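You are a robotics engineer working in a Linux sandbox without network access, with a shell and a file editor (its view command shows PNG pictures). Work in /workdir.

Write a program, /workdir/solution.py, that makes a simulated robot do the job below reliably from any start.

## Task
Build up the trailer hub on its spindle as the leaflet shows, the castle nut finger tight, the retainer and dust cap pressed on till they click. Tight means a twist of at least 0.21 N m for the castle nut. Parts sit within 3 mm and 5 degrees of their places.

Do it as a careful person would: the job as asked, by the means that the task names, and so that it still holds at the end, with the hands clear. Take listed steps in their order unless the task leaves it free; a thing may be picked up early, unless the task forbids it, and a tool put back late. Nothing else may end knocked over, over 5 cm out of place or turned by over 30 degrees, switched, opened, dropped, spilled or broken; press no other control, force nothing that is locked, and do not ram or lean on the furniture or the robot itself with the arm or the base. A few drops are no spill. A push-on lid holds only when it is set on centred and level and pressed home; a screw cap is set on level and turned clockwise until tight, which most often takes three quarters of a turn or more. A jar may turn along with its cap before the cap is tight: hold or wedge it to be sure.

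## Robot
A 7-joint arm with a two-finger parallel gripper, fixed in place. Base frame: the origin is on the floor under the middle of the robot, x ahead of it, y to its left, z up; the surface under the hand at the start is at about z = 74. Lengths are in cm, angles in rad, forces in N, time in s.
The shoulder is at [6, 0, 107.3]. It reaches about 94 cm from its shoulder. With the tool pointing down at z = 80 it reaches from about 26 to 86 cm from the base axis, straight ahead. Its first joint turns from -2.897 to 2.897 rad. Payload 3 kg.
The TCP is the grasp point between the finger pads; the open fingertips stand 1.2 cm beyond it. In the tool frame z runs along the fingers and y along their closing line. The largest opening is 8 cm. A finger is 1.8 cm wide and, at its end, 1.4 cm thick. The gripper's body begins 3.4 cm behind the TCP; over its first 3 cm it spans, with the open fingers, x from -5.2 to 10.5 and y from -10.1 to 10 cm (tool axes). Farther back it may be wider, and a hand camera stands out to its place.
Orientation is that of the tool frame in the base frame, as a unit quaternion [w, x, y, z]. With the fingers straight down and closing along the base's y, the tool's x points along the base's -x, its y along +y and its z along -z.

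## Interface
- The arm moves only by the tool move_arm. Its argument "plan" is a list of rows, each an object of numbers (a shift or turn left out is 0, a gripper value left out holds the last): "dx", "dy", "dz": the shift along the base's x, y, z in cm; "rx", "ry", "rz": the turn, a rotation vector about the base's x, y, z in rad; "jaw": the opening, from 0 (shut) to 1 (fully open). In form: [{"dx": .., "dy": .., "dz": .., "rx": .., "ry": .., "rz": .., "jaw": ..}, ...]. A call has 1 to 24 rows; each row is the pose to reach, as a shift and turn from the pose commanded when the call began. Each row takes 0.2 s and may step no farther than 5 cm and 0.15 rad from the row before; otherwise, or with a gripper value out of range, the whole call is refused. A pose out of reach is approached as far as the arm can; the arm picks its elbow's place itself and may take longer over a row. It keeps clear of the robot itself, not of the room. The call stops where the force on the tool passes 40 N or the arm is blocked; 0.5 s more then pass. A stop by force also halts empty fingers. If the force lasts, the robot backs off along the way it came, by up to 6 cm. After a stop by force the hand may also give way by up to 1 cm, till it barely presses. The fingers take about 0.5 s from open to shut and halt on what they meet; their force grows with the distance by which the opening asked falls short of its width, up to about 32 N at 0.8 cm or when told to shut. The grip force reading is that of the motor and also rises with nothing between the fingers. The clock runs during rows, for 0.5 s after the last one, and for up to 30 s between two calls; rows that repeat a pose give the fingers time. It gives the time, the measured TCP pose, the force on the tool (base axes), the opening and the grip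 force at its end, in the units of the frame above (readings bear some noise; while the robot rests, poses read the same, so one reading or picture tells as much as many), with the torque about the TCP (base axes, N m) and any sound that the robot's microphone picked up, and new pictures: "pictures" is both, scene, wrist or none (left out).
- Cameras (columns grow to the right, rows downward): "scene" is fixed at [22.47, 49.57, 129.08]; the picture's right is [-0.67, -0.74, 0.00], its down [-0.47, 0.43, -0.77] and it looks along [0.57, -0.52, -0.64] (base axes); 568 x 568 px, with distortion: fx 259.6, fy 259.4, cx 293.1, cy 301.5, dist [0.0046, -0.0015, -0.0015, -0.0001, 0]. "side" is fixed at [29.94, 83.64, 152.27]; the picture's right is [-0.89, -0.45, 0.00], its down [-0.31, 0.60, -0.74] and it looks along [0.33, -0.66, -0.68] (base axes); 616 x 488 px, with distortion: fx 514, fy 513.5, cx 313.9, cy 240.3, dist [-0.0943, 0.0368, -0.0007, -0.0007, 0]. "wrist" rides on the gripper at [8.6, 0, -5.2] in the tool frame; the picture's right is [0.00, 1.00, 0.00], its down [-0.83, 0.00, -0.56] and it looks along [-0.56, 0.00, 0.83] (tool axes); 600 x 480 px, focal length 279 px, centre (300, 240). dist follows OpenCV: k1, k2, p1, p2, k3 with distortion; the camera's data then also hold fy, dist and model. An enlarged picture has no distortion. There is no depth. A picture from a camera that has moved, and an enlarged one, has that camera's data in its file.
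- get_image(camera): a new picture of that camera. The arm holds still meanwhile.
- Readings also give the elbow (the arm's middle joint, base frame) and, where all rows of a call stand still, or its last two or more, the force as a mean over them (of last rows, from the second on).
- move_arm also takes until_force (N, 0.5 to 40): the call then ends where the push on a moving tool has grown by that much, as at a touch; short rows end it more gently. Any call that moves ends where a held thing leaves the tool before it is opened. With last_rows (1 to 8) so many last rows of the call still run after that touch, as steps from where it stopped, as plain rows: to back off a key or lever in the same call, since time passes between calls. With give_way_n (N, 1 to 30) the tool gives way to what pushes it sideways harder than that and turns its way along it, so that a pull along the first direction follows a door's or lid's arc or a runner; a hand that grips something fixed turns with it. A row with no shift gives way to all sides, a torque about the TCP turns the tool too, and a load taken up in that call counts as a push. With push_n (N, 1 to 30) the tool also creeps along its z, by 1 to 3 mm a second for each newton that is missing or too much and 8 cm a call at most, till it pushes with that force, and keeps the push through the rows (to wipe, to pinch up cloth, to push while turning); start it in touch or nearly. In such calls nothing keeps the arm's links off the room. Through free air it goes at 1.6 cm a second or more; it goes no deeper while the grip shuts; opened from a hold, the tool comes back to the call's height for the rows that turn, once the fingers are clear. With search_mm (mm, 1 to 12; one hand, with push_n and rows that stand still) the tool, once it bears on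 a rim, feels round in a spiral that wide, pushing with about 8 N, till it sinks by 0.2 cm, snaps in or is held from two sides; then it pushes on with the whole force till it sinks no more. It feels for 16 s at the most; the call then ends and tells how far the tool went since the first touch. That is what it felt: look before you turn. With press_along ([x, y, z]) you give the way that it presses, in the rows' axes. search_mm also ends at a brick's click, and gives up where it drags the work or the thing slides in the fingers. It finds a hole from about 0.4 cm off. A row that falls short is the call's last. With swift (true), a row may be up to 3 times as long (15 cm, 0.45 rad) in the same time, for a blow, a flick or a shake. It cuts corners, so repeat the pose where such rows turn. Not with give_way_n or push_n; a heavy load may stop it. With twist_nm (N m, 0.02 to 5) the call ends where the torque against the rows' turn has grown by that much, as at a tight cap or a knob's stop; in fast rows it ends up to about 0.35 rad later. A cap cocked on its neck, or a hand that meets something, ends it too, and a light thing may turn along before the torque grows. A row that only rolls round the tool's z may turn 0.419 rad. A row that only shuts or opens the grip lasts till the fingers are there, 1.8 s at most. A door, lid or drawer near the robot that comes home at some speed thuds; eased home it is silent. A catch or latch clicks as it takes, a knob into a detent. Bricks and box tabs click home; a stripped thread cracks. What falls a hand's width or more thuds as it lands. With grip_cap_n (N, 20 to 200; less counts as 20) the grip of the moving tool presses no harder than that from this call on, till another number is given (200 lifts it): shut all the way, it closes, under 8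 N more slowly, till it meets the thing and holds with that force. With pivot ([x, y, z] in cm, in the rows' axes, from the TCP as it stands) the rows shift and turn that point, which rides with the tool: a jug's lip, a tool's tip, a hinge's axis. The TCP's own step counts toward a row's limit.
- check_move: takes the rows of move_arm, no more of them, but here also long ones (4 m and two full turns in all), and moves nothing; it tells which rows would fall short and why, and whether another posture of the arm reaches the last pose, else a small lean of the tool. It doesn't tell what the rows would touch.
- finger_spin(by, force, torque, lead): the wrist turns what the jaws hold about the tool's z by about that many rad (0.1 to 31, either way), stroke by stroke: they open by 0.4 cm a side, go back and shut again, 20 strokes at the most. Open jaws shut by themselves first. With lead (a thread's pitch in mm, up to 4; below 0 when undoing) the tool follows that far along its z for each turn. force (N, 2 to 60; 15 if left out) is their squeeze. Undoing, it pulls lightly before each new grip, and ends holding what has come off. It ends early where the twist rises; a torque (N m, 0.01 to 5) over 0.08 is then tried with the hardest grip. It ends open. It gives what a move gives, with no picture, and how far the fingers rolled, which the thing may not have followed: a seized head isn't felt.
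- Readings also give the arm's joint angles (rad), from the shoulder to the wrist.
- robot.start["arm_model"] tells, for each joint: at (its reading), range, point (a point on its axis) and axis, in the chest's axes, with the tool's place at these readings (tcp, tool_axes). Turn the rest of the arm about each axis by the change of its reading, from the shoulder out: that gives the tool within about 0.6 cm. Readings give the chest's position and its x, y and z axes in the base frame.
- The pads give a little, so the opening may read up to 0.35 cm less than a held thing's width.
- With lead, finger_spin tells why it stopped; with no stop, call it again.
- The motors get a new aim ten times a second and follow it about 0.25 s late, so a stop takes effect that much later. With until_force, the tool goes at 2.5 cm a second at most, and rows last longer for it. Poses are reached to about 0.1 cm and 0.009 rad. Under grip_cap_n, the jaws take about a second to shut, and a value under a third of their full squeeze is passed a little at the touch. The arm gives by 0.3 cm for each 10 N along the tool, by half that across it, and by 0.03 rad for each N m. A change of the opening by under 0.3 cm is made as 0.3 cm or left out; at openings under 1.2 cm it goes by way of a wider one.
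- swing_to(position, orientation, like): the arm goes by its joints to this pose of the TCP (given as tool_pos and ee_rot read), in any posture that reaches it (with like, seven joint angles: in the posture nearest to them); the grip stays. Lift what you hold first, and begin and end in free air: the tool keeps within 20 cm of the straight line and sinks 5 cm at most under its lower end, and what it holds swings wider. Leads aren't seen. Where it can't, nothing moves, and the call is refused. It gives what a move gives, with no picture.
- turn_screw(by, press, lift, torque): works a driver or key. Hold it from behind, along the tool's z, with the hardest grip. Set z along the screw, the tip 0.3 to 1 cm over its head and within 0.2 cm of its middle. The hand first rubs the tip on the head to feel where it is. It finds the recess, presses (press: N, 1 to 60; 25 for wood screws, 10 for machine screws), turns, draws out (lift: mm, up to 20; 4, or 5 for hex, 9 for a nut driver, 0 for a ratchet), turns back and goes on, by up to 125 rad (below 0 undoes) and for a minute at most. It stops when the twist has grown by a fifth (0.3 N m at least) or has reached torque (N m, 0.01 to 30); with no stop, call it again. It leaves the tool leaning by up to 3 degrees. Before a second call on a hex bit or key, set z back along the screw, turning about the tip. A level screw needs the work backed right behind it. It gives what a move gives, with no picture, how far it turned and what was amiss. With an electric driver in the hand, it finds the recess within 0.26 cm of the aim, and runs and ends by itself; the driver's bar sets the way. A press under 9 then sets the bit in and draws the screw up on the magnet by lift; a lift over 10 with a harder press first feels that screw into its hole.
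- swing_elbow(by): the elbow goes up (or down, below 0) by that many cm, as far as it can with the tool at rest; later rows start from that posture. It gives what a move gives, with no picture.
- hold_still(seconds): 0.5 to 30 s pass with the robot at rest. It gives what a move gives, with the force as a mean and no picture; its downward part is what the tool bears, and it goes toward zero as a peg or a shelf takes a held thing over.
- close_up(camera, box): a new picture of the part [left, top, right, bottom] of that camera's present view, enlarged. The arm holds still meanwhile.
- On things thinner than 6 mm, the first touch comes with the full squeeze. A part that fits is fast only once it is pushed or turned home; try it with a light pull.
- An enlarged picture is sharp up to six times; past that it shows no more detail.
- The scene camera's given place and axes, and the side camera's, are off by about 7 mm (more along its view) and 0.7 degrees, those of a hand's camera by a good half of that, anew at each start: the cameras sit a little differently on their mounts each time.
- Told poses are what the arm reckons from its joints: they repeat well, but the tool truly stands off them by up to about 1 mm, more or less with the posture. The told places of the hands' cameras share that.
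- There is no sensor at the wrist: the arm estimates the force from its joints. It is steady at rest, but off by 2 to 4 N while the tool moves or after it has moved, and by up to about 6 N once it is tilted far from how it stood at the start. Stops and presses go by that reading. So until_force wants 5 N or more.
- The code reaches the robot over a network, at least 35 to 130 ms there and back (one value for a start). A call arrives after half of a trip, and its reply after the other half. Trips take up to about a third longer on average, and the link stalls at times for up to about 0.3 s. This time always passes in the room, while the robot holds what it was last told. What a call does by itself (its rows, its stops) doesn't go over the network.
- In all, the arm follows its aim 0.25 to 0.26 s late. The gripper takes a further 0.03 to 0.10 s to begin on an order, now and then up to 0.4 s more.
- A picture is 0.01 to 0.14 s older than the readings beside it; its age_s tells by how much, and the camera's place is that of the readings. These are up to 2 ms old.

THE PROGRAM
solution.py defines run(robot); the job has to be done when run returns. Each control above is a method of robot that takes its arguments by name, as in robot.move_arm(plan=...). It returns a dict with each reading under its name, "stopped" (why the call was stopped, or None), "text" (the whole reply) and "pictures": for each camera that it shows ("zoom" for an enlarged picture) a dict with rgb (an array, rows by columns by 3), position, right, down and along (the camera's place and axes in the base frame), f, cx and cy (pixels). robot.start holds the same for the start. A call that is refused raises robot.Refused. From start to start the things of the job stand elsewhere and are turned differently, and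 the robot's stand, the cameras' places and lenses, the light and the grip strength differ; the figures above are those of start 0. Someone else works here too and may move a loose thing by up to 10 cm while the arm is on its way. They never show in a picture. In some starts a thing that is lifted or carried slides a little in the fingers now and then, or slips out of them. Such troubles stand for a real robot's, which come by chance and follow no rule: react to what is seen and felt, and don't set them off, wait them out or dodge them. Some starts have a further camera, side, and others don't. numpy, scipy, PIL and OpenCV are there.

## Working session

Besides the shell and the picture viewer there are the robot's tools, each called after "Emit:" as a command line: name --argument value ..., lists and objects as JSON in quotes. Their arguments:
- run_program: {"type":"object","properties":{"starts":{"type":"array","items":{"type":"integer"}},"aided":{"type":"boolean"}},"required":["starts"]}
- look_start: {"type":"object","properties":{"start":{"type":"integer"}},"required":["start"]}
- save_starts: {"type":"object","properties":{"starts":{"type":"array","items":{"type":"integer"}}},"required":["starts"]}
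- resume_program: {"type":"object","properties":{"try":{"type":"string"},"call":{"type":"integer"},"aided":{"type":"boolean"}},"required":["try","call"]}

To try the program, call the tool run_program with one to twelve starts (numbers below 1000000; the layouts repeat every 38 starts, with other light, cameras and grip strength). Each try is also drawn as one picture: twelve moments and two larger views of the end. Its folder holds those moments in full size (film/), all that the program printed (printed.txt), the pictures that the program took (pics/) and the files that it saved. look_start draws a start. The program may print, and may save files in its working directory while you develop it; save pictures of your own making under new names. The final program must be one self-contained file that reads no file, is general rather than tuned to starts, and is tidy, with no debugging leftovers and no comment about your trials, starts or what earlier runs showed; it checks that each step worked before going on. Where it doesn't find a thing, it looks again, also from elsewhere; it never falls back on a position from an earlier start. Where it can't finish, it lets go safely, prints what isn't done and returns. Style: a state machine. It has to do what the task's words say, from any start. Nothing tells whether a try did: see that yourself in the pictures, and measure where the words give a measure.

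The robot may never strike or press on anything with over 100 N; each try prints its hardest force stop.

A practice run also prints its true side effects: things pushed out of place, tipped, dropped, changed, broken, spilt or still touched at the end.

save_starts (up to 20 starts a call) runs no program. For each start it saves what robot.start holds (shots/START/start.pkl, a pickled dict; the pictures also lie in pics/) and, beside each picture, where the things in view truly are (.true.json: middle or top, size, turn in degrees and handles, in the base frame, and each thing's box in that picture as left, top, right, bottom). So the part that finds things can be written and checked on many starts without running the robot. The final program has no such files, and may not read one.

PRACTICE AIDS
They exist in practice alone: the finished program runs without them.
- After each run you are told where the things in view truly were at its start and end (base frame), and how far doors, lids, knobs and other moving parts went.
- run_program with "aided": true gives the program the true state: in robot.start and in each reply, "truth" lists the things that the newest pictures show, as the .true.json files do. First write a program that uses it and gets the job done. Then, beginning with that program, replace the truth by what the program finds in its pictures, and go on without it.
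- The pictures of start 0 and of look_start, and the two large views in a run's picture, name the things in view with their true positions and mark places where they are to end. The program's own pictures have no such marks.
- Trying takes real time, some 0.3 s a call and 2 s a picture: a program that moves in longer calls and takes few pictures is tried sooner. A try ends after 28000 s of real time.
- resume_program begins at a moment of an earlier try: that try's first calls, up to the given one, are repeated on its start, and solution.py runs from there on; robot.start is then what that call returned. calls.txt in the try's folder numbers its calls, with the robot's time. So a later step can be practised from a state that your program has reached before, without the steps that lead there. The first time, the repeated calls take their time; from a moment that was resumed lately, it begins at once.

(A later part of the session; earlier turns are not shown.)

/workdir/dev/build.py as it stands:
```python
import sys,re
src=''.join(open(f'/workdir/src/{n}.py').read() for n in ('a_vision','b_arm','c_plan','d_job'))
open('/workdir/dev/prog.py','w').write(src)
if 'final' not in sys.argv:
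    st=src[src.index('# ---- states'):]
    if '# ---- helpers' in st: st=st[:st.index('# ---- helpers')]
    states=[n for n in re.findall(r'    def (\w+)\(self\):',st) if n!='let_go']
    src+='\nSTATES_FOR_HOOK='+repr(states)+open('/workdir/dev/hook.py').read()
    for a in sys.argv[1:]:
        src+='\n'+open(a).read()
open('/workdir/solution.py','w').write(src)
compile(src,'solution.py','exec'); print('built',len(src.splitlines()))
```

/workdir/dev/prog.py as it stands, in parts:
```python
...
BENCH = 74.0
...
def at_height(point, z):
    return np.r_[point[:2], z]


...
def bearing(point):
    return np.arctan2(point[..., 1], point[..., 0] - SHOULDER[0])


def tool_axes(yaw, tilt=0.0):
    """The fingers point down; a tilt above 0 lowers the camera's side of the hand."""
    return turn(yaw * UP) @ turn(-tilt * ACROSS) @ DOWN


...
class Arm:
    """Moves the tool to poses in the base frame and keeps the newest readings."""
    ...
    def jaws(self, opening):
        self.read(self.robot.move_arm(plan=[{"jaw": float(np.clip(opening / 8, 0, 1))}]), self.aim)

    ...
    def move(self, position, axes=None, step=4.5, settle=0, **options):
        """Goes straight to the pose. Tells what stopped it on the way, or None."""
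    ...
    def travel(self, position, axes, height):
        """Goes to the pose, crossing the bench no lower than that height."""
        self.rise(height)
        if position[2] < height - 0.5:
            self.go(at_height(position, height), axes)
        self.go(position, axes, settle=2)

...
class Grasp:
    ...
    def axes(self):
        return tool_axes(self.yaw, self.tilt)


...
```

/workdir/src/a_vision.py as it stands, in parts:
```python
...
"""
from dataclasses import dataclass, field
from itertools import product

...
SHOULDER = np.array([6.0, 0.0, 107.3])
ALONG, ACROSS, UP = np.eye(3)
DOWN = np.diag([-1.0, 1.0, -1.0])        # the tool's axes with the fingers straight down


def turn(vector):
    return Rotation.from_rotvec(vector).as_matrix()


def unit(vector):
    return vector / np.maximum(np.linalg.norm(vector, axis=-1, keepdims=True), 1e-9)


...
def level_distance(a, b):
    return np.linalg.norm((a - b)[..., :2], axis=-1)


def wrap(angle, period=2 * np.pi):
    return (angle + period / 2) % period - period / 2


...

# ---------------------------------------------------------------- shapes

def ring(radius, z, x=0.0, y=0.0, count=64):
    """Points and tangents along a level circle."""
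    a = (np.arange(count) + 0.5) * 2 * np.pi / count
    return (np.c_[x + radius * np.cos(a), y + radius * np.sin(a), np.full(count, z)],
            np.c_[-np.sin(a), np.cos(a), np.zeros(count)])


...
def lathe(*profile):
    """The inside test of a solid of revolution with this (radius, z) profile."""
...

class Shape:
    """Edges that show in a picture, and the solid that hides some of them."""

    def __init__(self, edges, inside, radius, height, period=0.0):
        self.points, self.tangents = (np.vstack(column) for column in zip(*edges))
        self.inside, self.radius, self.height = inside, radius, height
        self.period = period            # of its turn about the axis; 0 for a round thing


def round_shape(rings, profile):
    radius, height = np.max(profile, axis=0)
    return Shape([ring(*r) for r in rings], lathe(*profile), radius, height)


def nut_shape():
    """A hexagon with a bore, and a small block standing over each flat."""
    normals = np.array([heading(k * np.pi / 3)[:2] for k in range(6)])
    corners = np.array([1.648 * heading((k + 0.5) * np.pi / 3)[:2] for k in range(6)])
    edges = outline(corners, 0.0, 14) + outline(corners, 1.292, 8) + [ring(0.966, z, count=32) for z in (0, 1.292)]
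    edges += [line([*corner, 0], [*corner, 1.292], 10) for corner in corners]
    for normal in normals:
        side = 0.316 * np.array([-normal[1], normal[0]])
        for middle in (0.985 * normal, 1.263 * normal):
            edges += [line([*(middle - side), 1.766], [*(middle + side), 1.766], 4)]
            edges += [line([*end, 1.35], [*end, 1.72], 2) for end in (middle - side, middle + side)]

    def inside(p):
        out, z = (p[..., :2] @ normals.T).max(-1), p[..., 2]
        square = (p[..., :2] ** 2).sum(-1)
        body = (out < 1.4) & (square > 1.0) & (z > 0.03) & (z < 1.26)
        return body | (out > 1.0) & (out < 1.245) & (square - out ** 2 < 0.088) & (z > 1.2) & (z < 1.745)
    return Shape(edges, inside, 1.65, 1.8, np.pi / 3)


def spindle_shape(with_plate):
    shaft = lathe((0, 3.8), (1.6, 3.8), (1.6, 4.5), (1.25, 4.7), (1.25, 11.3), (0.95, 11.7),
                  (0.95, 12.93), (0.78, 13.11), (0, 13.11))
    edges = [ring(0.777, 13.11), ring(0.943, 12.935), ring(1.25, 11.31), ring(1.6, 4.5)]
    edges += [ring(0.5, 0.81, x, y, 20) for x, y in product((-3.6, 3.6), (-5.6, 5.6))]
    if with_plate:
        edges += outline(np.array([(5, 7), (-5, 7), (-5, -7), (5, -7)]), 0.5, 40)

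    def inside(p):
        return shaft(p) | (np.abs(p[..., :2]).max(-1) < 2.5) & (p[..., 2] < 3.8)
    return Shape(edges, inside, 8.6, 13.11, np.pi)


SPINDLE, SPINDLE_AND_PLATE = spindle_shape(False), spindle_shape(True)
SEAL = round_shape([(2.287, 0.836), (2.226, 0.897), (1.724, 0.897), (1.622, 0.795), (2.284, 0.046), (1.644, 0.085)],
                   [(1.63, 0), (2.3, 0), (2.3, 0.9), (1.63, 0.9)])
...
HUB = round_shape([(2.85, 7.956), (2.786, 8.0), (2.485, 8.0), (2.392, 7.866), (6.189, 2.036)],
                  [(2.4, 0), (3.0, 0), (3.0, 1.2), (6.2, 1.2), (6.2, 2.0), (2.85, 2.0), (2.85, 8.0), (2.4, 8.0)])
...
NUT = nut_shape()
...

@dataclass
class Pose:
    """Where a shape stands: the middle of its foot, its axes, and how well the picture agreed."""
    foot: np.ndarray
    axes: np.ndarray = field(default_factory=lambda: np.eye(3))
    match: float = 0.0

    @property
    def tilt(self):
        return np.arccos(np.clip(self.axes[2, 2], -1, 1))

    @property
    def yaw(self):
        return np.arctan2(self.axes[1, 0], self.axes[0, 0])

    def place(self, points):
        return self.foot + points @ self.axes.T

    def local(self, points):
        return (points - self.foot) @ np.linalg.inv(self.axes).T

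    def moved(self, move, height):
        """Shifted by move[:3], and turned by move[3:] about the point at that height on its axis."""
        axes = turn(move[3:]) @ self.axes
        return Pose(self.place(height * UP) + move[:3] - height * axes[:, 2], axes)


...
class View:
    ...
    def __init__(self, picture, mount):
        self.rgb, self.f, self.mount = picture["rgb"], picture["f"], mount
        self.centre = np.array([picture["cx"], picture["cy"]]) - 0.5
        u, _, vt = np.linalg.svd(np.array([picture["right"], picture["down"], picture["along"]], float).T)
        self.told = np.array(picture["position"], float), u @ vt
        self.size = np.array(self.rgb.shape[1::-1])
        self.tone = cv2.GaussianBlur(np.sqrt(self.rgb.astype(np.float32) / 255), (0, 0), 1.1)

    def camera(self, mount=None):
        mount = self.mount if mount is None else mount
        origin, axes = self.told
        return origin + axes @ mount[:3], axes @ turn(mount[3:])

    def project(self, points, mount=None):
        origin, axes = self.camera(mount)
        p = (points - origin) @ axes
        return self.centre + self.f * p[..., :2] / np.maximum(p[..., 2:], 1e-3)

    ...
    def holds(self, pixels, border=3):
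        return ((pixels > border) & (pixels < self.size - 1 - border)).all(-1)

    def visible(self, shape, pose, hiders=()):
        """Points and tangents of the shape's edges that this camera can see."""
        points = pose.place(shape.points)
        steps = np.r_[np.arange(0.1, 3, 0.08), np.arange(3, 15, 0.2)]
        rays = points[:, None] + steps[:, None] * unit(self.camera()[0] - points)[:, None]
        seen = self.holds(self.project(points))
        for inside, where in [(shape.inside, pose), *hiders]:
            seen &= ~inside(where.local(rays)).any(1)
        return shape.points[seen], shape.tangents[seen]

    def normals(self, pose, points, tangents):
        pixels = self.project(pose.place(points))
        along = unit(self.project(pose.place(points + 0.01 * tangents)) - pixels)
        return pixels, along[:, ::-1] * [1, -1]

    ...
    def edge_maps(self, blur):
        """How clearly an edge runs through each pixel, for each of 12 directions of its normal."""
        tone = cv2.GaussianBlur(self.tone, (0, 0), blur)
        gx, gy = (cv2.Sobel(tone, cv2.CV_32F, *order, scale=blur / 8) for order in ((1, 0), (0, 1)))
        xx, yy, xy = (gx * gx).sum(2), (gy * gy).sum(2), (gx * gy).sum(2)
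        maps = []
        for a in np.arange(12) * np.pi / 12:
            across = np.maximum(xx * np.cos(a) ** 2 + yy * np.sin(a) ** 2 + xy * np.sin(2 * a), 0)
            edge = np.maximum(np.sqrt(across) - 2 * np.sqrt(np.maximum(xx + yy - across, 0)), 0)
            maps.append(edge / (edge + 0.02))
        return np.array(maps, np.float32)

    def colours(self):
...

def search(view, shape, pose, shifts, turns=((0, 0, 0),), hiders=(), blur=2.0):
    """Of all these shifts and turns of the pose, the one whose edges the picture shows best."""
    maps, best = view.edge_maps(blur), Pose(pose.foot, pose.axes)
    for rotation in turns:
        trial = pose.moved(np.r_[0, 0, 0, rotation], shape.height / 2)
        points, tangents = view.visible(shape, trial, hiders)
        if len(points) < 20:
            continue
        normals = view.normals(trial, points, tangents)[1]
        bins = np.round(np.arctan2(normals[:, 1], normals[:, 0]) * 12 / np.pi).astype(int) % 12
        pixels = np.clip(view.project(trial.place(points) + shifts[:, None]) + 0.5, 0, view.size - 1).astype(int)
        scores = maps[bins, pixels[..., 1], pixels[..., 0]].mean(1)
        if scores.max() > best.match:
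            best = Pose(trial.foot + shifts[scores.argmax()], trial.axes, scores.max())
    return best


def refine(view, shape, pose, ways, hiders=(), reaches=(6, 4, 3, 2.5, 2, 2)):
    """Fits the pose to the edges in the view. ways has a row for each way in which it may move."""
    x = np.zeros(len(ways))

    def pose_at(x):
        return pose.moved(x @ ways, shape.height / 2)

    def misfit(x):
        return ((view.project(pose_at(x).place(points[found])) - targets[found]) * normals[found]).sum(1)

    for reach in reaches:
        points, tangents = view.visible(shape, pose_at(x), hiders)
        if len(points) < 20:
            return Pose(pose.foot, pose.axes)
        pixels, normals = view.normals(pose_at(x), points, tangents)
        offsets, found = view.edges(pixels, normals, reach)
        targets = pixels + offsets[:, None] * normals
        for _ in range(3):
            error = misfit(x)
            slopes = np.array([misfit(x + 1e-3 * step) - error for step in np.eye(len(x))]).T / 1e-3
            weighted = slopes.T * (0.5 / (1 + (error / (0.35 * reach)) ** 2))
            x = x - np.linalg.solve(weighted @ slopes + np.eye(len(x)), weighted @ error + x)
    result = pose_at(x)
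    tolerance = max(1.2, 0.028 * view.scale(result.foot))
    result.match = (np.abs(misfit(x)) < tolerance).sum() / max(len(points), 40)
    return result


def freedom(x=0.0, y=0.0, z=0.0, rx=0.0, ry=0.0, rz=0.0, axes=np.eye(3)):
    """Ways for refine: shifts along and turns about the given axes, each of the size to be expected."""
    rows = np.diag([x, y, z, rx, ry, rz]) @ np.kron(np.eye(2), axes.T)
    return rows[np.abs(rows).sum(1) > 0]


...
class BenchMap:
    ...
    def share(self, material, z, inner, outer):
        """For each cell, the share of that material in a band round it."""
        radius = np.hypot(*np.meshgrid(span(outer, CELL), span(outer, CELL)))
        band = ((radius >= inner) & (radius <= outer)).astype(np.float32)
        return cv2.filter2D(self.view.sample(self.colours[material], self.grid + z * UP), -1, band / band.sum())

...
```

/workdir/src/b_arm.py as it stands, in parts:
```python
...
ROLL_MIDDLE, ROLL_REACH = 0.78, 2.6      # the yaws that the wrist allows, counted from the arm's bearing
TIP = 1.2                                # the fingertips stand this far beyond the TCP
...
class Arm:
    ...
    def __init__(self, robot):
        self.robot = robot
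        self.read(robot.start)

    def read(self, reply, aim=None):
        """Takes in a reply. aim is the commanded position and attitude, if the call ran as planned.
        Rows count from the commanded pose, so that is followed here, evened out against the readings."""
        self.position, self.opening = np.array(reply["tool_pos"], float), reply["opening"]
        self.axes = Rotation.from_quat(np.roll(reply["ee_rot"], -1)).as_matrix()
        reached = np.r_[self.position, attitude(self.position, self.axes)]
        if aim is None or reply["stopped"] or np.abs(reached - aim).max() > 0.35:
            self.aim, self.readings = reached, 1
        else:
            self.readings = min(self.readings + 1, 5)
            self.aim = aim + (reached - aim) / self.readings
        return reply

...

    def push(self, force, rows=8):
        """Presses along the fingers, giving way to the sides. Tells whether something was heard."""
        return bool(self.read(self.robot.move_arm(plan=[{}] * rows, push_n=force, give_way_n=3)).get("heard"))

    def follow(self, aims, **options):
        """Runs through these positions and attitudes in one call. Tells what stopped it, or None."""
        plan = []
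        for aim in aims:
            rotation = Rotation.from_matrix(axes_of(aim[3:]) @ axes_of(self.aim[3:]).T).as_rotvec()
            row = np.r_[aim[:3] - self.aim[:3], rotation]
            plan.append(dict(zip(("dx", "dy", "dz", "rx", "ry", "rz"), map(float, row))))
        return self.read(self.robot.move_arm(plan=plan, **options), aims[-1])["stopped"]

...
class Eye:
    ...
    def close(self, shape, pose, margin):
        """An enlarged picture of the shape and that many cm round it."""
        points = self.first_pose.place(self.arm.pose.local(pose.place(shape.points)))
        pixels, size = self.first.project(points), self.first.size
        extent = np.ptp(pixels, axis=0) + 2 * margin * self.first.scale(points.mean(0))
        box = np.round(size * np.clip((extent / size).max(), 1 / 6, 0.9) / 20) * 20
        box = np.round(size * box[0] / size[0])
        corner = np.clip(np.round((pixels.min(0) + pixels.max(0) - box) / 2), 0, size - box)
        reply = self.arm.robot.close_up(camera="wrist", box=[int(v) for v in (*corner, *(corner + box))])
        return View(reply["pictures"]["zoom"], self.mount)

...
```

View /tmp/m1.png

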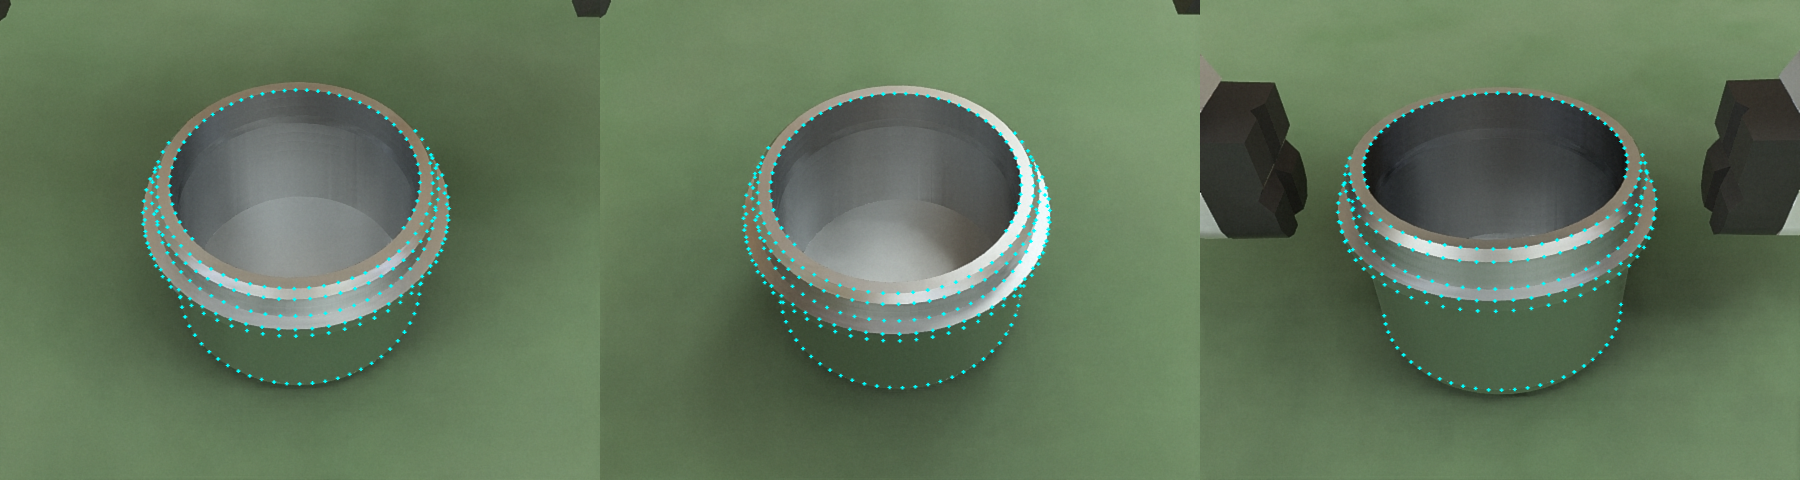

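```bash
cd /workdir && grep -h -A2 -E "^\[[0-9]+\].* (grip|carry|inspect) dust cap" runs/020_start{9,12,13,16}/dev.txt | grep -E "fit|^\[" | cut -c1-150 | head -28; grep -h "finger_spin" runs/020_start{9,12}/dev.txt | cut -c1-330; grep -h "heard" runs/0{19,20}*/dev.txt | grep -o "'heard': [^,}]*" | sort | uniq -c; grep -h "left the tool" runs/0{19,20}*/dev.txt | head -2 | cut -c1-250
```

```text
[188] t=396.6 grip dust cap p [62.79 16.79 83.51] op 6.73
    fit[54] CAP [63.03 16.47 73.95] tilt 0.0 m 0.93 s 0.71 err [ 0.03 -0.23  0.  ] true tilt 0
[194] t=405.2 carry dust cap p [63.   16.48 78.45] op 4.6 held [0.02 0.   2.52] [ 0. -0. -1.]
    fit[55] CAP [63.02 29.99 90.02] tilt 0.2 m 0.94 s 0.57 err [-0.18 -0.11 -0.13] true tilt 0
[197] t=409.3 put_on dust cap p [63.06 29.98 92.61] op 4.6 held [0.03 0.03 2.59] [ 0. -0. -1.]
[205] t=425.4 inspect dust cap p [62.57 29.75 90.93] op 7.03
    fit[56] CAP [62.86 29.93 85.8 ] tilt 0.1 m 0.87 s 0.42 err [-0.14 -0.07 -0.05] true tilt 0
[208] t=427.3 finish dust cap p [63.03 29.98 94.08] op 7.03
[245] t=486.7 grip dust cap p [68.49  1.36 83.52] op 6.73
    fit[64] CAP [68.61  1.05 73.89] tilt 0.0 m 0.91 s 0.63 err [-0.09  0.05 -0.06] true tilt 0
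[251] t=495.3 carry dust cap p [68.59  1.06 78.39] op 4.68 held [0.05 0.   2.49] [-0.  0. -1.]
    fit[65] CAP [67.99 30.15 90.15] tilt 0.4 m 0.92 s 0.55 err [-0.1   0.04 -0.1 ] true tilt 0
[254] t=499.4 put_on dust cap p [68.04 30.12 92.65] op 4.68 held [0.03 0.03 2.5 ] [-0. -0. -1.]
[261] t=513.6 inspect dust cap p [67.66 29.79 90.79] op 6.98
    fit[66] CAP [67.89 30.   85.78] tilt 0.1 m 0.87 s 0.43 err [-0.11 -0.01  0.03] true tilt 0
[264] t=515.5 finish dust cap p [68.08 30.14 94.16] op 6.98
[209] t=418.2 grip dust cap p [ 75.15 -10.25  83.51] op 6.69
    fit[60] CAP [ 75.59 -10.45  73.91] tilt 0.0 m 0.87 s 0.65 err [ 0.09 -0.15 -0.04] true tilt 0
[215] t=426.9 carry dust cap p [ 75.52 -10.44  78.38] op 4.64 held [ 0.02 -0.    2.52] [ 0.  0. -1.]
    fit[61] CAP [62.99  0.   90.08] tilt 0.2 m 0.88 s 0.57 err [-0.21  0.   -0.07] true tilt 0
[218] t=432.2 put_on dust cap p [62.96  0.01 92.62] op 4.64 held [-0.03 -0.01  2.54] [ 0. -0. -1.]
[225] t=446.8 inspect dust cap p [62.53 -0.01 91.1 ] op 7.03
    fit[62] CAP [62.82  0.01 85.81] tilt 0.0 m 0.85 s 0.42 err [-0.18  0.01  0.06] true tilt 0
[228] t=448.7 finish dust cap p [62.91  0.   94.09] op 7.03
[242] t=500.9 grip dust cap p [72.82 -1.34 83.52] op 6.74
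    fit[66] CAP [72.94 -1.53 73.93] tilt 0.0 m 0.92 s 0.69 err [-0.16 -0.03 -0.02] true tilt 0
[248] t=509.6 carry dust cap p [72.97 -1.52 78.56] op 4.62 held [ 0.01 -0.    2.53] [-0. -0. -1.]
    fit[67] CAP [68.02 19.93 90.02] tilt 0.6 m 0.90 s 0.45 err [-0.08 -0.09 -0.13] true tilt 0
      152 finger_spin {'by': 31, 'force': 15, 'torque': 0.35, 'lead': 1.5} p [63.01, 29.98, 88.17] F [0.4, 0.7, 1.5] op 4.45 {'fingers rolled': 17.977}
      153 finger_spin {'by': 31, 'force': 15, 'torque': 0.35, 'lead': 1.5} p [63.02, 29.98, 87.86] F [0.3, -1.0, 1.6] op 4.37 {'the twist at the wrist rose to the torque asked for', 'fingers rolle
      210 finger_spin {'by': 31, 'force': 15, 'torque': 0.35, 'lead': 1.5} p [68.04, 29.95, 88.17] F [-0.8, 1.9, 0.4] op 4.43 {'fingers rolled': 17.977}
      211 finger_spin {'by': 31, 'force': 15, 'torque': 0.35, 'lead': 1.5} p [68.05, 29.95, 87.99] F [-0.7, 1.1, -0.4] op 4.41 {'the twist at the wrist rose to the torque asked for', 'fingers rolle
     25 'heard': 'snap'
      1 'heard': 'thud'
      175 move_arm {} p [69.19, -26.28, 87.87] F [-0.9, -0.6, -1.0] op 0.0 {'row 4: the held thing left the tool'}
   !! Interrupted stopped in row 4: the held thing left the tool; the commanded pose is now the measured one
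```

```bash
cd /workdir && cat dev/t_plan.py; grep -n -E "grasp|!!|stopped|blocked|forearm" runs/020_start3/dev.txt | cut -c1-220 | tail -22
```

```text
import sys,pickle,time,types
src=''.join(open(f'/workdir/src/{n}.py').read() for n in ('a_vision','b_arm','c_plan'))
m=types.ModuleType('a_vision'); sys.modules['a_vision']=m; exec(src,m.__dict__); globals().update(m.__dict__)
LAY=pickle.load(open('/workdir/dev/layouts.pkl','rb'))
names=['seal','inner','hub','outer','washer','nut','retainer','cap']
EDGE={0:23.5,1:22,2:22,3:23,4:18,5:22.5,6:20,7:20,8:19,9:22.5,10:17.5,11:23,12:20.5,13:21.5,14:23,15:20,16:24,18:21.5,19:22}
for s,l in LAY.items():
    if s==17: continue
    S=l['spindle']; S.foot[2]=74
    leaf=Pose(S.place(EDGE[s]*ALONG),S.axes)
    base=[(*S.foot[:2],1.3,87.11),(*S.foot[:2],3.5,77.8)]+[(*S.place(np.array([x,y,0]))[:2],1.6,74.8) for x in (-3.6,-1.2,1.2,3.6) for y in (-5.6,-2.8,0,2.8,5.6) if abs(x)>3 or abs(y)>5]
    P={p:Pose(l['parts'][n][0],turn((l['parts'][n][1]+(np.pi/2 if n=='washer' else 0))*UP)) for p,n in zip(PARTS,names)}
    o=[];t0=time.time()
    for k,p in enumerate(PARTS):
        cols=base+[c for q in PARTS[k+1:] for c in q.columns(P[q].foot)]+[c for q in PARTS[:k] if q.shape is not WASHER for c in q.columns(S.foot+q.seat*UP)]
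        g=plan_grasp(p,P[p],cols,leaf)
        if k>2 and (g is None or g.room<1.0):
            cols=base+[c for q in PARTS[2:] if q is not p for c in q.columns(P[q].foot)]
            g=plan_grasp(p,P[p],cols,leaf); o.append('PRE')
        if g is None: o.append(names[k]+' NONE')
        elif g.tilt or g.room<1.2: o.append(f"{names[k]} y{wrap(g.yaw-bearing(P[p].foot)):.1f} t{g.tilt:.2f} s{np.hypot(*g.shift[:2]):.1f} room{g.room:.1f}")
    print(s,' | '.join(o),round(time.time()-t0,1))
97:    grasp yaw -3.03 tilt -0.55 shift [-0.31 -0.25  1.8 ] room -2.3
99:      143 move_arm {'until_force': 8} p [80.04, 46.89, 78.48] F [0.1, -0.4, 2.4] op 4.88 {'row 11: the arm was blocked (forearm on something outside)'}
106:    grasp yaw -3.03 tilt -0.55 shift [-0.31 -0.25  1.8 ] room -2.3
108:      155 move_arm {'until_force': 8} p [80.14, 46.99, 78.52] F [-0.4, 0.7, -1.0] op 4.88 {'row 11: the arm was blocked'}
115:    grasp yaw -3.03 tilt -0.55 shift [-0.31 -0.25  1.8 ] room -2.3
117:      167 move_arm {'until_force': 8} p [80.02, 46.85, 78.44] F [1.4, 0.6, 1.6] op 4.88 {'row 11: the arm was blocked (forearm on something outside)'}
124:    grasp yaw -3.03 tilt -0.55 shift [-0.31 -0.25  1.8 ] room -2.2
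126:      179 move_arm {'until_force': 8} p [80.32, 47.08, 78.69] F [0.9, 0.4, 1.8] op 4.88 {'row 11: the arm was blocked (forearm on something outside)'}
133:    grasp yaw -3.03 tilt -0.55 shift [-0.31 -0.25  1.8 ] room -2.3
135:      191 move_arm {'until_force': 8} p [80.31, 47.1, 78.7] F [0.9, -0.3, -0.5] op 4.88 {'row 11: the arm was blocked'}
142:    grasp yaw -3.03 tilt -0.55 shift [-0.31 -0.25  1.8 ] room -2.3
144:      203 move_arm {'until_force': 8} p [80.17, 47.07, 78.65] F [1.4, 0.7, 0.2] op 4.88 {'row 11: the arm was blocked (forearm on something outside)'}
151:    grasp yaw -3.03 tilt -0.55 shift [-0.31 -0.25  1.8 ] room -2.3
153:      215 move_arm {'until_force': 8} p [80.19, 47.06, 78.73] F [0.0, 0.4, 0.5] op 4.88 {'row 11: the arm was blocked (forearm on something outside)'}
160:    grasp yaw -3.03 tilt -0.55 shift [-0.31 -0.25  1.8 ] room -2.3
162:      227 move_arm {'until_force': 8} p [80.25, 46.99, 78.73] F [1.6, 0.7, 3.0] op 4.88 {'row 11: the arm was blocked'}
169:    grasp yaw -3.03 tilt -0.55 shift [-0.31 -0.25  1.8 ] room -2.3
171:      239 move_arm {'until_force': 8} p [80.21, 47.07, 78.82] F [-1.2, -0.7, 0.5] op 4.88 {'row 11: the arm was blocked (forearm on something outside)'}
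178:    grasp yaw -3.03 tilt -0.55 shift [-0.31 -0.25  1.8 ] room -2.3
180:      251 move_arm {'until_force': 8} p [80.38, 47.05, 79.85] F [0.6, 0.9, 1.0] op 4.88 {'row 11: the arm was blocked (forearm on something outside)'}
186:   !! GiveUp the castle nut couldn't be fitted
187:    grasp yaw -3.12 tilt -0.55 shift [-0.31 -0.25  1.8 ] room -2.3
```

```bash
cd /workdir && cat > dev/o_t.py <<'E'
def run(robot):
    arm=Arm(robot); arm.jaws(4.5)
    _print([ (j['range']) for j in robot.start['arm_model']['joints']] if 'joints' in robot.start['arm_model'] else str(robot.start['arm_model'])[:300])
    spot=np.array([76,-22,74.0]); yaw=bearing(spot)
    arm.travel(at_height(spot,BENCH+8),tool_axes(yaw),100)
    for t in (0.5,0.58,0.66,0.75,0.9):
        arm.move(at_height(spot,BENCH+7),tool_axes(yaw,t))
        st=arm.move(at_height(spot,BENCH+1.0),step=0.3,until_force=6)
        _print(t,round(arm.position[2]-BENCH,2),round(np.arccos(-arm.axes[2,2]),2),(st or '')[17:50])
        arm.move(at_height(spot,BENCH+7))
    spot=np.array([88,-26,84.0]); yaw=bearing(spot); arm.move(spot,tool_axes(yaw,0.55))
    for t,ds in ((0.55,(0.4,0.8)),(-0.55,(2.6,3.14,3.4,3.6,3.8))):
      if t<0: arm.move(at_height([76,-22],90),tool_axes(yaw+1.5))
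      for d in ds:
        arm.move(spot,tool_axes(yaw+d,t)); r=robot.hold_still(seconds=0.5)
        _print(t,d,np.linalg.norm(arm.position-spot).round(2),Rotation.from_matrix(arm.axes@tool_axes(yaw+d,t).T).magnitude().round(2),[v for k,v in r.items() if 'joint' in k][0])
E
python dev/build.py dev/o_t.py
```

```text
built 1168
```

Emit:
run_program --starts '[0]' --aided true

```text
start 0: the program crashed; ended at 41 s after 21 calls; force stops 0; side effects: none; picture: runs/040_start0/film.png
truly, at the start (base frame, cm): grease seal middle [65.9, 40.1, 74.4], turned -76.0 degrees; taper bearing middle [54.8, 38.3, 74.7], turned -135.0 degrees; wheel hub middle [78.3, 21.4, 78.0], turned 174.0 degrees; taper bearing middle [53.0, 20.4, 74.8], turned 64.0 degrees; spindle washer middle [68.8, 8.2, 75.7], turned 73.0 degrees; castle nut middle [72.2, 47.2, 74.9], turned 79.0 degrees; nut retainer middle [51.6, 10.5, 74.5], turned 12.0 degrees; dust cap middle [79.3, 34.3, 75.6], turned 13.0 degrees
truly, at the end (base frame, cm): grease seal middle [65.9, 40.1, 74.4], turned -76.0 degrees; taper bearing middle [54.8, 38.3, 74.7], turned -135.0 degrees; wheel hub middle [78.3, 21.4, 78.0], turned 174.0 degrees; taper bearing middle [53.0, 20.4, 74.8], turned 64.0 degrees; spindle washer middle [68.8, 8.2, 75.7], turned 73.0 degrees; castle nut middle [72.2, 47.2, 74.9], turned 79.0 degrees; nut retainer middle [51.6, 10.5, 74.5], turned 12.0 degrees; dust cap middle [79.3, 34.3, 75.6], turned 13.0 degrees; washer rest middle [68.8, 8.2, 74.8], turned -17.0 degrees; hub grease tin middle [107.9, -25.0, 120.2], turned -86.0 degrees
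{'at': [0.32044, -0.63076, 0.00698, 2.61154, 0.00454, 1.16012, 0.32393], 'range': [[-2.86234, 2.86234], [-1.72788, 1.72788], [-2.86234, 2.86234], [0.10472, 3.03687], [-2.86234, 2.86234], [-0.57596, 3.12414], [-3.64774, 2.07694]], 'point': [[6.0, 0.0, 0.0], [6.0, 0.0, 0.0], [-11.69, -5.87, 25.52], [-
0.5 1.52 0.5 : the force on the tool changed b
0.58 1.54 0.58 : the force on the tool changed b
0.66 1.94 0.65 : the force on the tool changed b
0.75 2.93 0.75 : the force on the tool changed b
0.9 4.48 0.9 : the force on the tool changed b
Traceback (most recent call last):
  File "solution.py", line 1168, in run
    _print(t,d,np.linalg.norm(arm.position-spot).round(2),Rotation.from_matrix(arm.axes@tool_axes(yaw+d,t).T).magnitude().round(2),[v for k,v in r.items() if 'joint' in k][0])
                                                          ^^^^^^^^^^^^^^^^^^^^^^^^^^^^^^^^^^^^^^^^^^^^^^^^^^^^^^^^^^^^^^^^^^^^^
AttributeError: 'float' object has no attribute 'round'
```

```bash
cd /workdir && cp -r src src_v1 && python - <<'E'
s=open('src/a_vision.py').read()
def sub(a,b,new):
    global s
    i=s.index(a); j=s.index(b,i); s=s[:i]+new+s[j:]
s=s.replace('from dataclasses import dataclass, field\nfrom itertools import product','from contextlib import suppress\nfrom dataclasses import dataclass, field\nfrom itertools import islice, product')
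s=s.replace('''# the tool's axes with the fingers straight down
''','''# the tool's axes with the fingers straight down
GOOD_MATCH, SURE_MATCH = 0.5, 0.8        # shares of a shape's edges that a picture confirms
''',1)
sub('class Shape:','def nut_shape','''class Shape:
    """The edges that show from above and from below, and the solid that hides some of them."""

    def __init__(self, edges, profile, inside=None, under_edges=None, period=0.0, tilts=()):
        self.above, self.below = ([np.vstack(column) for column in zip(*side)] for side in (edges, under_edges or edges))
        self.profile, self.inside = np.array(profile, float), inside or lathe(*profile)
        self.radius, self.height = self.profile.max(0)
        self.period = period            # of its turn about the axis; 0 for a round thing
        self.tilts = tilts              # at which it may come to rest after a fall

    def depth(self, tilt):
        """How far the lowest point lies under the middle."""
        radius, z = self.profile.T
        return (radius * np.sin(tilt) - (z - self.height / 2) * np.cos(tilt)).max()


LEANING = (0.15, 0.33)
OVERTURNED = (np.pi, np.pi - 0.15, np.pi - 0.33)


def round_shape(rings, overturned_rings, profile, tilts):
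    """The rings are the (radius, z) of the edges, as it stands upright and as it stands upside down."""
    height = max(z for _, z in profile)
    return Shape([ring(*r) for r in rings], profile, tilts=tilts,
                 under_edges=[ring(radius, height - z) for radius, z in overturned_rings])


def hub_shape():
    edges = [ring(*r) for r in [(2.85, 7.956), (2.786, 8.0), (2.485, 8.0), (2.392, 7.866), (6.189, 2.036)]]
    edges += [ring(0.492, 4.753, x, y, 16) for x, y in product((-3.588, 3.588), repeat=2)]
    profile = [(2.4, 0), (3.0, 0), (3.0, 1.2), (6.2, 1.2), (6.2, 2.0), (2.85, 2.0), (2.85, 8.0), (2.4, 8.0)]
    return Shape(edges, profile, period=np.pi / 2, tilts=LEANING)


''')
s=s.replace("return Shape(edges, inside, 1.65, 1.8, np.pi / 3)","""profile = [(1.43, 0), (1.43, 1.29), (1.26, 1.78)]
    return Shape(edges, profile, inside, period=np.pi / 3, tilts=(*OVERTURNED, np.pi / 2, *LEANING))""")
s=s.replace("return Shape(edges, inside, 8.6, 13.11, np.pi)","return Shape(edges, [(8.6, 0), (0.78, 13.11)], inside, period=np.pi)")
sub('SEAL = round_shape','@dataclass\nclass Pose','''HUB, NUT = hub_shape(), nut_shape()
SEAL_FACE = [(2.287, 0.836), (2.226, 0.897), (1.724, 0.897), (1.622, 0.795), (2.284, 0.046), (1.644, 0.085)]
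SEAL = round_shape(SEAL_FACE, SEAL_FACE, [(1.63, 0), (2.3, 0), (2.3, 0.9), (1.63, 0.9)], (np.pi / 2, *LEANING))
BEARING_BORE = [(1.418, 1.497), (1.27, 1.345), (1.317, 0.077)]
NARROW_END = [*BEARING_BORE, (1.87, 1.4), (1.73, 1.496), (1.905, 1.23), (2.17, 0.116)]
WIDE_END = [*BEARING_BORE, (2.187, 1.376), (2.093, 1.493), (1.868, 0.092)]
NARROW_END_UP = round_shape(
    NARROW_END, WIDE_END, [(1.28, 0), (2.2, 0), (2.2, 0.2), (1.88, 1.4), (1.76, 1.5), (1.42, 1.5), (1.28, 1.35)],
    (*OVERTURNED, 1.83, *LEANING))
WIDE_END_UP = round_shape(
    WIDE_END, NARROW_END, [(1.28, 0), (1.88, 0), (2.2, 1.3), (2.2, 1.4), (2.09, 1.5), (1.42, 1.5), (1.28, 1.35)],
    (*OVERTURNED, 1.31, *LEANING))
WASHER_FACE = [(1.893, 0.263), (1.843, 0.3), (1.038, 0.3), (0.975, 0.24), (1.877, 0.03), (0.994, 0.03)]
WASHER = round_shape(WASHER_FACE, WASHER_FACE, [(0.98, 0), (1.9, 0), (1.9, 0.3), (0.98, 0.3)], (*LEANING, 0.55))
RETAINER = round_shape(
    [(1.626, 0.995), (1.58, 1.04), (0.637, 1.04), (0.587, 0.99), (0.597, 0.63), (1.625, 0.05)],
    [(1.626, 0.99), (1.46, 0.99), (1.346, 0.869), (1.351, 0.435), (0.588, 0.381), (1.625, 0.05)],
    [(1.35, 0), (1.63, 0), (1.63, 1.04), (0.6, 1.04), (0.6, 0.63), (1.35, 0.63)], (*OVERTURNED, np.pi / 2, *LEANING))
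CAP = round_shape(
    [(2.206, 3.125), (2.304, 2.875), (2.55, 0.822), (2.55, 0.62), (2.295, 0.82)],
    [(2.009, 3.142), (2.213, 3.141), (2.32, 3.014), (2.322, 2.559), (2.55, 2.55), (2.554, 2.362), (2.304, 0.295)],
    [(2.0, 0), (2.2, 0), (2.3, 0.15), (2.3, 0.62), (2.56, 0.62), (2.56, 0.82), (2.3, 0.82), (2.3, 2.87),
     (2.2, 3.13), (0, 3.17), (0, 2.9), (2.0, 2.9)], (*OVERTURNED, 1.69, *LEANING))


''')
sub('    @property\n    def tilt','    @property\n    def yaw','''    @property
    def axis(self):
        return self.axes[:, 2]

    @property
    def tilt(self):
        return np.arccos(np.clip(self.axis[2], -1, 1))

''')
sub('    def moved(self','# ------------------------------------------------------------','''    def middle(self, shape):
        return self.foot + self.axis * shape.height / 2

    def moved(self, shape, move):
        """Shifted by move[:3], and turned by move[3:] about the shape's middle."""
        return pose_about(shape, self.middle(shape) + move[:3], turn(move[3:]) @ self.axes)


def pose_about(shape, middle, axes):
    return Pose(middle - axes[:, 2] * shape.height / 2, axes)


def poses_at_tilt(shape, middle, tilt):
    """The shape tilted that far in all directions, and turned about its own axis where that shows."""
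    level, lying = np.sin(tilt) < 0.01, np.sin(tilt) > 0.9
    directions = np.linspace(0, 2 * np.pi, 1 if level else 36 if lying else 12, endpoint=False)
    spins = [0.0] if lying or not shape.period else np.arange(0, shape.period, 0.12 if level else 0.26)
    return [pose_about(shape, middle, turn(direction * UP) @ turn(tilt * ACROSS) @ turn(spin * UP))
            for direction, spin in product(directions, spins)]


def best_of(poses):
    return max(poses, key=lambda pose: pose.match, default=Pose(np.zeros(3)))


''')
s=s.replace('''(0, 0), 1.1)
''','''(0, 0), 1.1)
        self.known_edge_maps = {}
''',1)
sub('        points = pose.place(shape.points)\n        steps','    def normals','''        origin = self.camera()[0]
        points, tangents = shape.above if pose.local(origin)[2] > shape.height / 2 else shape.below
        placed = pose.place(points)
        steps = np.r_[np.arange(0.1, 3, 0.08), np.arange(3, 15, 0.2)]
        rays = placed[:, None] + steps[:, None] * unit(origin - placed)[:, None]
        seen = self.holds(self.project(placed))
        for inside, where in [(shape.inside, pose), *hiders]:
            seen[seen] = ~inside(where.local(rays[seen])).any(1)
        return points[seen], tangents[seen]

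''')
s=s.replace('''        tone = cv2.GaussianBlur(self.tone, (0, 0), blur)
''','''        if blur in self.known_edge_maps:
            return self.known_edge_maps[blur]
        tone = cv2.GaussianBlur(self.tone, (0, 0), blur)
''').replace("        return np.array(maps, np.float32)\n","        return self.known_edge_maps.setdefault(blur, np.array(maps, np.float32))\n")
sub('def search(','def refine(','''def search(view, shape, poses, shifts, hiders, blur):
    """Yields these poses, each with all these shifts, beginning with the one whose edges show best."""
    maps, scores = view.edge_maps(blur), np.zeros((len(poses), len(shifts)))
    for pose, row in zip(poses, scores):
        points, tangents = view.visible(shape, pose, hiders)
        if len(points) < 20:
            continue
        every = len(points) * len(shifts) // 600000 + 1
        points, tangents = points[::every], tangents[::every]
        normals = view.normals(pose, points, tangents)[1]
        bins = np.round(np.arctan2(normals[:, 1], normals[:, 0]) * 12 / np.pi).astype(int) % 12
        pixels = np.clip(view.project(pose.place(points) + shifts[:, None]) + 0.5, 0, view.size - 1).astype(int)
        row[:] = maps[bins, pixels[..., 1], pixels[..., 0]].mean(1)
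    while scores.max() > 0:
        which, shift = np.unravel_index(scores.argmax(), scores.shape)
        yield Pose(poses[which].foot + shifts[shift], poses[which].axes, scores.max())
        scores[:, np.linalg.norm(shifts - shifts[shift], axis=1) < 0.15] = 0


''')
s=s.replace("def refine(view, shape, pose, ways, hiders=(), reaches=(6, 4, 3, 2.5, 2, 2)):","def refine(view, shape, pose, ways, hiders, reaches):").replace("pose.moved(x @ ways, shape.height / 2)","pose.moved(shape, x @ ways)")
s=s.replace('''def freedom(''','''def locate(view, shape, poses, shifts, ways, hiders=(), blur=2.0, reaches=(6, 4, 3, 2.5, 2, 2), starts=4):
    """The pose that fits the view best, refined from the most promising starts."""
    fits = []
    for start in islice(search(view, shape, poses, shifts, hiders, blur), starts):
        fits.append(refine(view, shape, start, ways, hiders, reaches))
        if fits[-1].match > SURE_MATCH:
            break
    return best_of(fits)


def freedom(''')
open('src/a_vision.py','w').write(s)

s=open('src/b_arm.py').read()
s=s.replace('''        self.robot = robot
        self.read(robot.start)
''','''        self.robot = robot
        self.sounds, self.lost_hold = set(), False
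        self.read(robot.start)
''')
s=s.replace('''        reached = np.r_[self.position, attitude''','''        self.sounds.add(reply.get("heard"))
        self.lost_hold |= "left the tool" in (reply["stopped"] or "")
        reached = np.r_[self.position, attitude''')
sub('    def push(self','    def follow','''    def push(self, force):
        """Presses along the fingers, giving way to the sides."""
        self.read(self.robot.move_arm(plan=[{}] * 8, push_n=force, give_way_n=3))

''')
s=s.replace("pose.place(shape.points)))","pose.place(shape.above[0])))")
open('src/b_arm.py','w').write(s)
E
cat > src/c_plan.py <<'E'


# ---------------------------------------------------------------- the parts and the room for the hand

@dataclass(eq=False)
class Part:
    name: str
    look: str
    shape: Shape
    width: float                         # between the fingers
    grip: float                          # height of the TCP over its foot
    seat: float                          # height of its foot over the bench once it is fitted
    touch: float                         # and where it first bears when it is lowered
    fitting: str = "slip"                # "slip", "screw" or "press"
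    squash: float = 0.0                  # a soft part is squeezed by just this much

    @property
    def opening(self):
        """Of the fingers round it."""
        return min(self.width + 2.0, 8.0)

    def columns(self, pose):
        """Upright cylinders (x, y, radius, top) that enclose the part."""
        x, y, z = pose.middle(self.shape)
        if self.shape is HUB:
            return [(x, y, radius, pose.foot[2] + top) for radius, top in ((6.2, 2.0), (5.7, 4.8), (2.85, 8.0))]
        return [(x, y, 4.6 if on_rest(self, pose) else self.shape.radius, z + self.shape.depth(np.pi - pose.tilt))]


PARTS = [Part("grease seal", "seal", SEAL, 4.6, 1.35, 3.8, 3.8, squash=1.1),
         Part("inner bearing", "bearing", NARROW_END_UP, 4.4, 1.0, 4.7, 4.7),
         Part("wheel hub", "hub", HUB, 5.7, 6.3, 4.35, 4.35),
         Part("outer bearing", "bearing", WIDE_END_UP, 4.4, 1.8, 10.2, 10.2),
         Part("spindle washer", "washer", WASHER, 3.8, 0.95, 11.7, 11.7),
         Part("castle nut", "nut", NUT, 2.9, 1.8, 12.0, 13.0, "screw"),
         Part("nut retainer", "retainer", RETAINER, 3.3, 1.35, 13.5, 13.8, "press"),
         Part("dust cap", "cap", CAP, 4.7, 2.4, 11.9, 12.33, "press")]
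WHEEL_HUB = PARTS[2]
REST_HEIGHT = 1.6                        # of the wooden rail that the washer lies on
ARM_LENGTH = 71.94                       # from the shoulder to the wrist, stretched
LEAFLET_SLOPE = np.radians(28)
GRASP_TILTS = (0, 0.12, 0.22, 0.33, 0.42, 0.5, 0.58, -0.12, -0.22, -0.33, -0.44, -0.55, -0.66, -0.78, -0.9, -1.0)
RELEASE_TILTS = np.linspace(-1.0, 0.5, 76)


def on_rest(part, pose):
    return part.shape is WASHER and abs(pose.foot[2] - BENCH - REST_HEIGHT) < 0.4 and pose.tilt < 0.1


def box_points(x, y, z, spacing=1.6):
    sides = [np.linspace(low, high, int(np.ceil((high - low) / spacing)) + 1) for low, high in (x, y, z)]
    return np.array(list(product(*sides)))


HAND_BODY = np.vstack([box_points((-3.2, 3.2), (-10.1, 10.1), (-3.4, -3.4)),
                       box_points((-5.2, -5.2), (-10.1, 10.1), (-4.2, -4.2)),
                       box_points((-5.2, 3.2), (-10.1, 10.1), (-11, -5.9), 2.9),
                       box_points((4.8, 8.0), (-3.5, 3.5), (-3.4, -3.4)),
                       box_points((9.8, 9.8), (-3.5, 3.5), (-4.9, -4.9)),
                       box_points((6, 11.5), (-3.5, 3.5), (-11, -6.8), 3.0)])


def finger_points(opening):
    inner = opening / 2
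    finger = np.vstack([box_points((-0.9, 0.9), (inner, inner + 1.5), (-1.0, TIP), 2.2),
                        box_points((-1.0, 1.0), (inner, inner + 3.2), (-2.2, -2.2), 2.0)])
    return np.vstack([finger, finger * [1, -1, 1]])


def hand_depth(tilt):
    """How far the fingertips, or at a steep tilt the hand's body, reach under the TCP."""
    sine, cosine = np.abs(np.sin(tilt)), np.cos(tilt)
    return np.maximum(TIP * cosine + 0.9 * sine, np.where(tilt < 0, 5.15 * sine - 4.4 * cosine, 9.75 * sine - 5.05 * cosine))


def wrist_of(positions, axes):
    """Where the wrist's middle is for each pose of the tool."""
    along = axes[:, :, 2]
    knuckle = positions - 20.7 * along
    out = knuckle - SHOULDER
    return knuckle - 8.8 * unit(out - (out * along).sum(1, keepdims=True) * along)


def within_reach(positions, axes):
    """For each pose of the tool, whether the arm's length and the wrist's roll and bend allow it."""
    roll = np.arctan2(-axes[:, 0, 1], axes[:, 1, 1]) - bearing(positions)
    stretch = np.linalg.norm(wrist_of(positions, axes) - SHOULDER, axis=1)
    outward = np.arcsin((unit((positions - SHOULDER) * [1, 1, 0]) * axes[:, :, 2]).sum(1))
    return ((np.abs(wrap(roll - ROLL_MIDDLE)) < ROLL_REACH) & (stretch < ARM_LENGTH - 0.2)
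            & (outward < 0.013 * level_distance(positions, SHOULDER) - 0.14))


@dataclass
class Surroundings:
    columns: list                        # the things on the bench, as upright cylinders
    leaflet: Pose
    failed: list                         # poses of the tool that came to nothing

    def room(self, positions, axes, opening):
        """For each pose of the tool, the least distance of hand and forearm from the things on the bench."""
        fingers = finger_points(opening)
        tool_points = np.vstack([fingers, HAND_BODY, np.outer([-13, -18, -23], UP)])
        wrist = wrist_of(positions, axes)
        back = unit(SHOULDER - wrist)
        left = unit(np.cross(axes[:, :, 2], back))
        forearm = [wrist + along * back + side * left for along in (0, 5, 10, 15, 20) for side in (-0.5, 3.5, 7.5)]
        points = np.concatenate([positions[:, None] + np.einsum("nij,kj->nki", axes, tool_points),
                                 np.stack(forearm, 1)], 1).astype(np.float32)
        radii = np.r_[np.zeros(len(tool_points) - 3), np.full(3, 5.0), np.full(len(forearm), 5.3)]
        ahead, aside, above = np.moveaxis(self.leaflet.local(points), -1, 0)
        gaps = np.maximum(above * np.sin(LEAFLET_SLOPE) - ahead * np.cos(LEAFLET_SLOPE), np.abs(aside) - 30)
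        gaps[:, len(fingers):] = np.minimum(gaps, above + 1.0)[:, len(fingers):]
        for x, y, radius, top in self.columns:
            out, over = np.hypot(points[..., 0] - x, points[..., 1] - y) - radius, points[..., 2] - top
            gaps = np.minimum(gaps, np.where((out > 0) & (over > 0), np.hypot(out, over), np.maximum(out, over)))
        return (gaps - radii).min(1)

    def cost(self, positions, axes, opening):
        """For each pose of the tool, what speaks against it: little room, or an earlier failure like it."""
        room = self.room(positions, axes, opening)
        cost = 2 * np.maximum(2 - room, 0) + 12 * np.maximum(0.7 - room, 0)
        for pose in self.failed:
            unlike = ((positions - pose.foot) ** 2).sum(1) / 16 + 4 * ((axes - pose.axes) ** 2).sum((1, 2))
            cost = cost + 6 * np.exp(-unlike)
        return cost


@dataclass
class Grasp:
    axes: np.ndarray
    shift: np.ndarray                    # of the TCP from the part's foot
    direct: bool                         # the part can go straight on to the spindle in this grasp
    cost: float


def closing_directions(part, pose):
    """A yaw of the tool that suits the part, and the period after which another does (0: all do)."""
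    if np.sin(pose.tilt) > 0.1:
        return np.arctan2(pose.axis[1], pose.axis[0]), np.pi
    if on_rest(part, pose):
        return pose.yaw, np.pi
    if part.shape.period:
        return pose.yaw + np.pi / 2, part.shape.period
    return bearing(pose.foot), 0.0


def plan_grasp(part, pose, surroundings, floor=BENCH):
    """The grasp that reaches the part with room to spare and lets the hand stand it most nearly upright,
    or None. The TCP stays above the floor."""
    shape, middle = part.shape, pose.middle(part.shape)
    support = middle[2] - shape.depth(pose.tilt)
    facing, period = closing_directions(part, pose)
    yaws, tilts, shorts = np.array(list(product(facing + np.arange(24) * np.pi / 12, GRASP_TILTS, (0, 0.4, 0.8, 1.2)))).T
    sine, cosine = np.abs(np.sin(tilts)), np.cos(tilts)
    askew = np.abs(wrap(yaws - facing, period)) if period else 0 * yaws
    able = ((shorts == 0) | (tilts != 0) & (shorts < TIP * sine + 0.9 * cosine - 0.45)) & (askew < 0.3)
    widest = shape.profile[shape.profile[:, 0] > shape.radius - 0.01]
    if max(pose.place(np.array([0, 0, z]))[2] for z in widest[:, 1]) < support + 0.45 and not on_rest(part, pose):
        able &= shorts == 0              # only the lowest corner of a tilted finger meets such a low rim
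        shorts = TIP * sine - 0.65 * cosine
    ahead = np.c_[np.cos(yaws), np.sin(yaws), 0 * yaws]
    anchor = pose.place(part.grip * UP) if pose.tilt < 0.1 or shape is HUB else middle
    positions = anchor - (shorts * np.sign(tilts))[:, None] * ahead
    lowest = BENCH + hand_depth(tilts) if on_rest(part, pose) else support + hand_depth(tilts) - 0.2
    positions[:, 2] = np.maximum(max(anchor[2], floor), lowest)
    axes = np.array([tool_axes(yaw, tilt) for yaw, tilt in zip(yaws, tilts)])
    able &= within_reach(positions, axes)
    if not able.any():
        return None
    lean = np.arctan2(ahead @ pose.axis, pose.axis[2])
    left_over = np.abs(wrap((lean + tilts)[:, None] - RELEASE_TILTS)).min(1)
    cost = (2 * (tilts != 0) + 4 * np.abs(tilts) + 3 * np.maximum(shorts, 0) + 5 * askew + 12 * left_over
            + 0.3 * np.abs(wrap(yaws - bearing(middle))) + 999 * ~able)
    cost[able] += surroundings.cost(positions[able], axes[able], part.opening)
    best = cost.argmin()
    direct = tilts[best] == 0 and pose.tilt < 0.1 and (askew[best] < 0.1 or shape is not NUT)
    return Grasp(axes[best], positions[best] - pose.foot, direct, cost[best])


def plan_set_down(part, held, start, chart, surroundings):
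    """The tool's pose that stands the held part as upright as it can on a free spot within easy reach, or None."""
    shape = part.shape
    tilt = max(RELEASE_TILTS, key=lambda tilt: (tool_axes(0, tilt) @ held.axis)[2])
    standing = Pose(tool_axes(0, tilt) @ held.foot, tool_axes(0, tilt) @ held.axes)
    height = max(shape.depth(standing.tilt) - standing.middle(shape)[2], hand_depth(tilt))
    radius = level_distance(chart.grid, SHOULDER)
    free = (chart.share("green", 0, 0, shape.radius + 3) > 0.97) & chart.seen & (radius > 42) & (radius < 72)
    spots = chart.grid[::10, ::10][free[::10, ::10]] + height * UP
    if tilt < -0.6:
        spots = spots[np.abs(level_distance(spots, SHOULDER) - 52) < 4]
    if not len(spots):
        return None
    gaps = [level_distance(spots, np.array([x, y, 0])) - size - shape.radius - (11 if top > BENCH + 4 else 5)
            for x, y, size, top in surroundings.columns]
    gaps.append(-surroundings.leaflet.local(spots)[:, 0] - shape.radius - 12)
    spot_costs = 0.05 * level_distance(spots, start.foot) + np.maximum(-np.min(gaps, axis=0), 0)
    chosen, rolls = np.array(list(product(np.argsort(spot_costs)[:40], range(-3, 7)))).T
    positions = spots[chosen]
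    axes = np.array([tool_axes(bearing(spot) + roll * np.pi / 6, tilt) for spot, roll in zip(positions, rolls)])
    cost = (spot_costs[chosen] + (0.1 + abs(tilt)) * np.abs(rolls) + 999 * ~within_reach(positions, axes)
            + surroundings.cost(positions, axes, part.opening))
    return Pose(positions[cost.argmin()], axes[cost.argmin()]) if cost.min() < 999 else None
E
```

```text
(no output)
```

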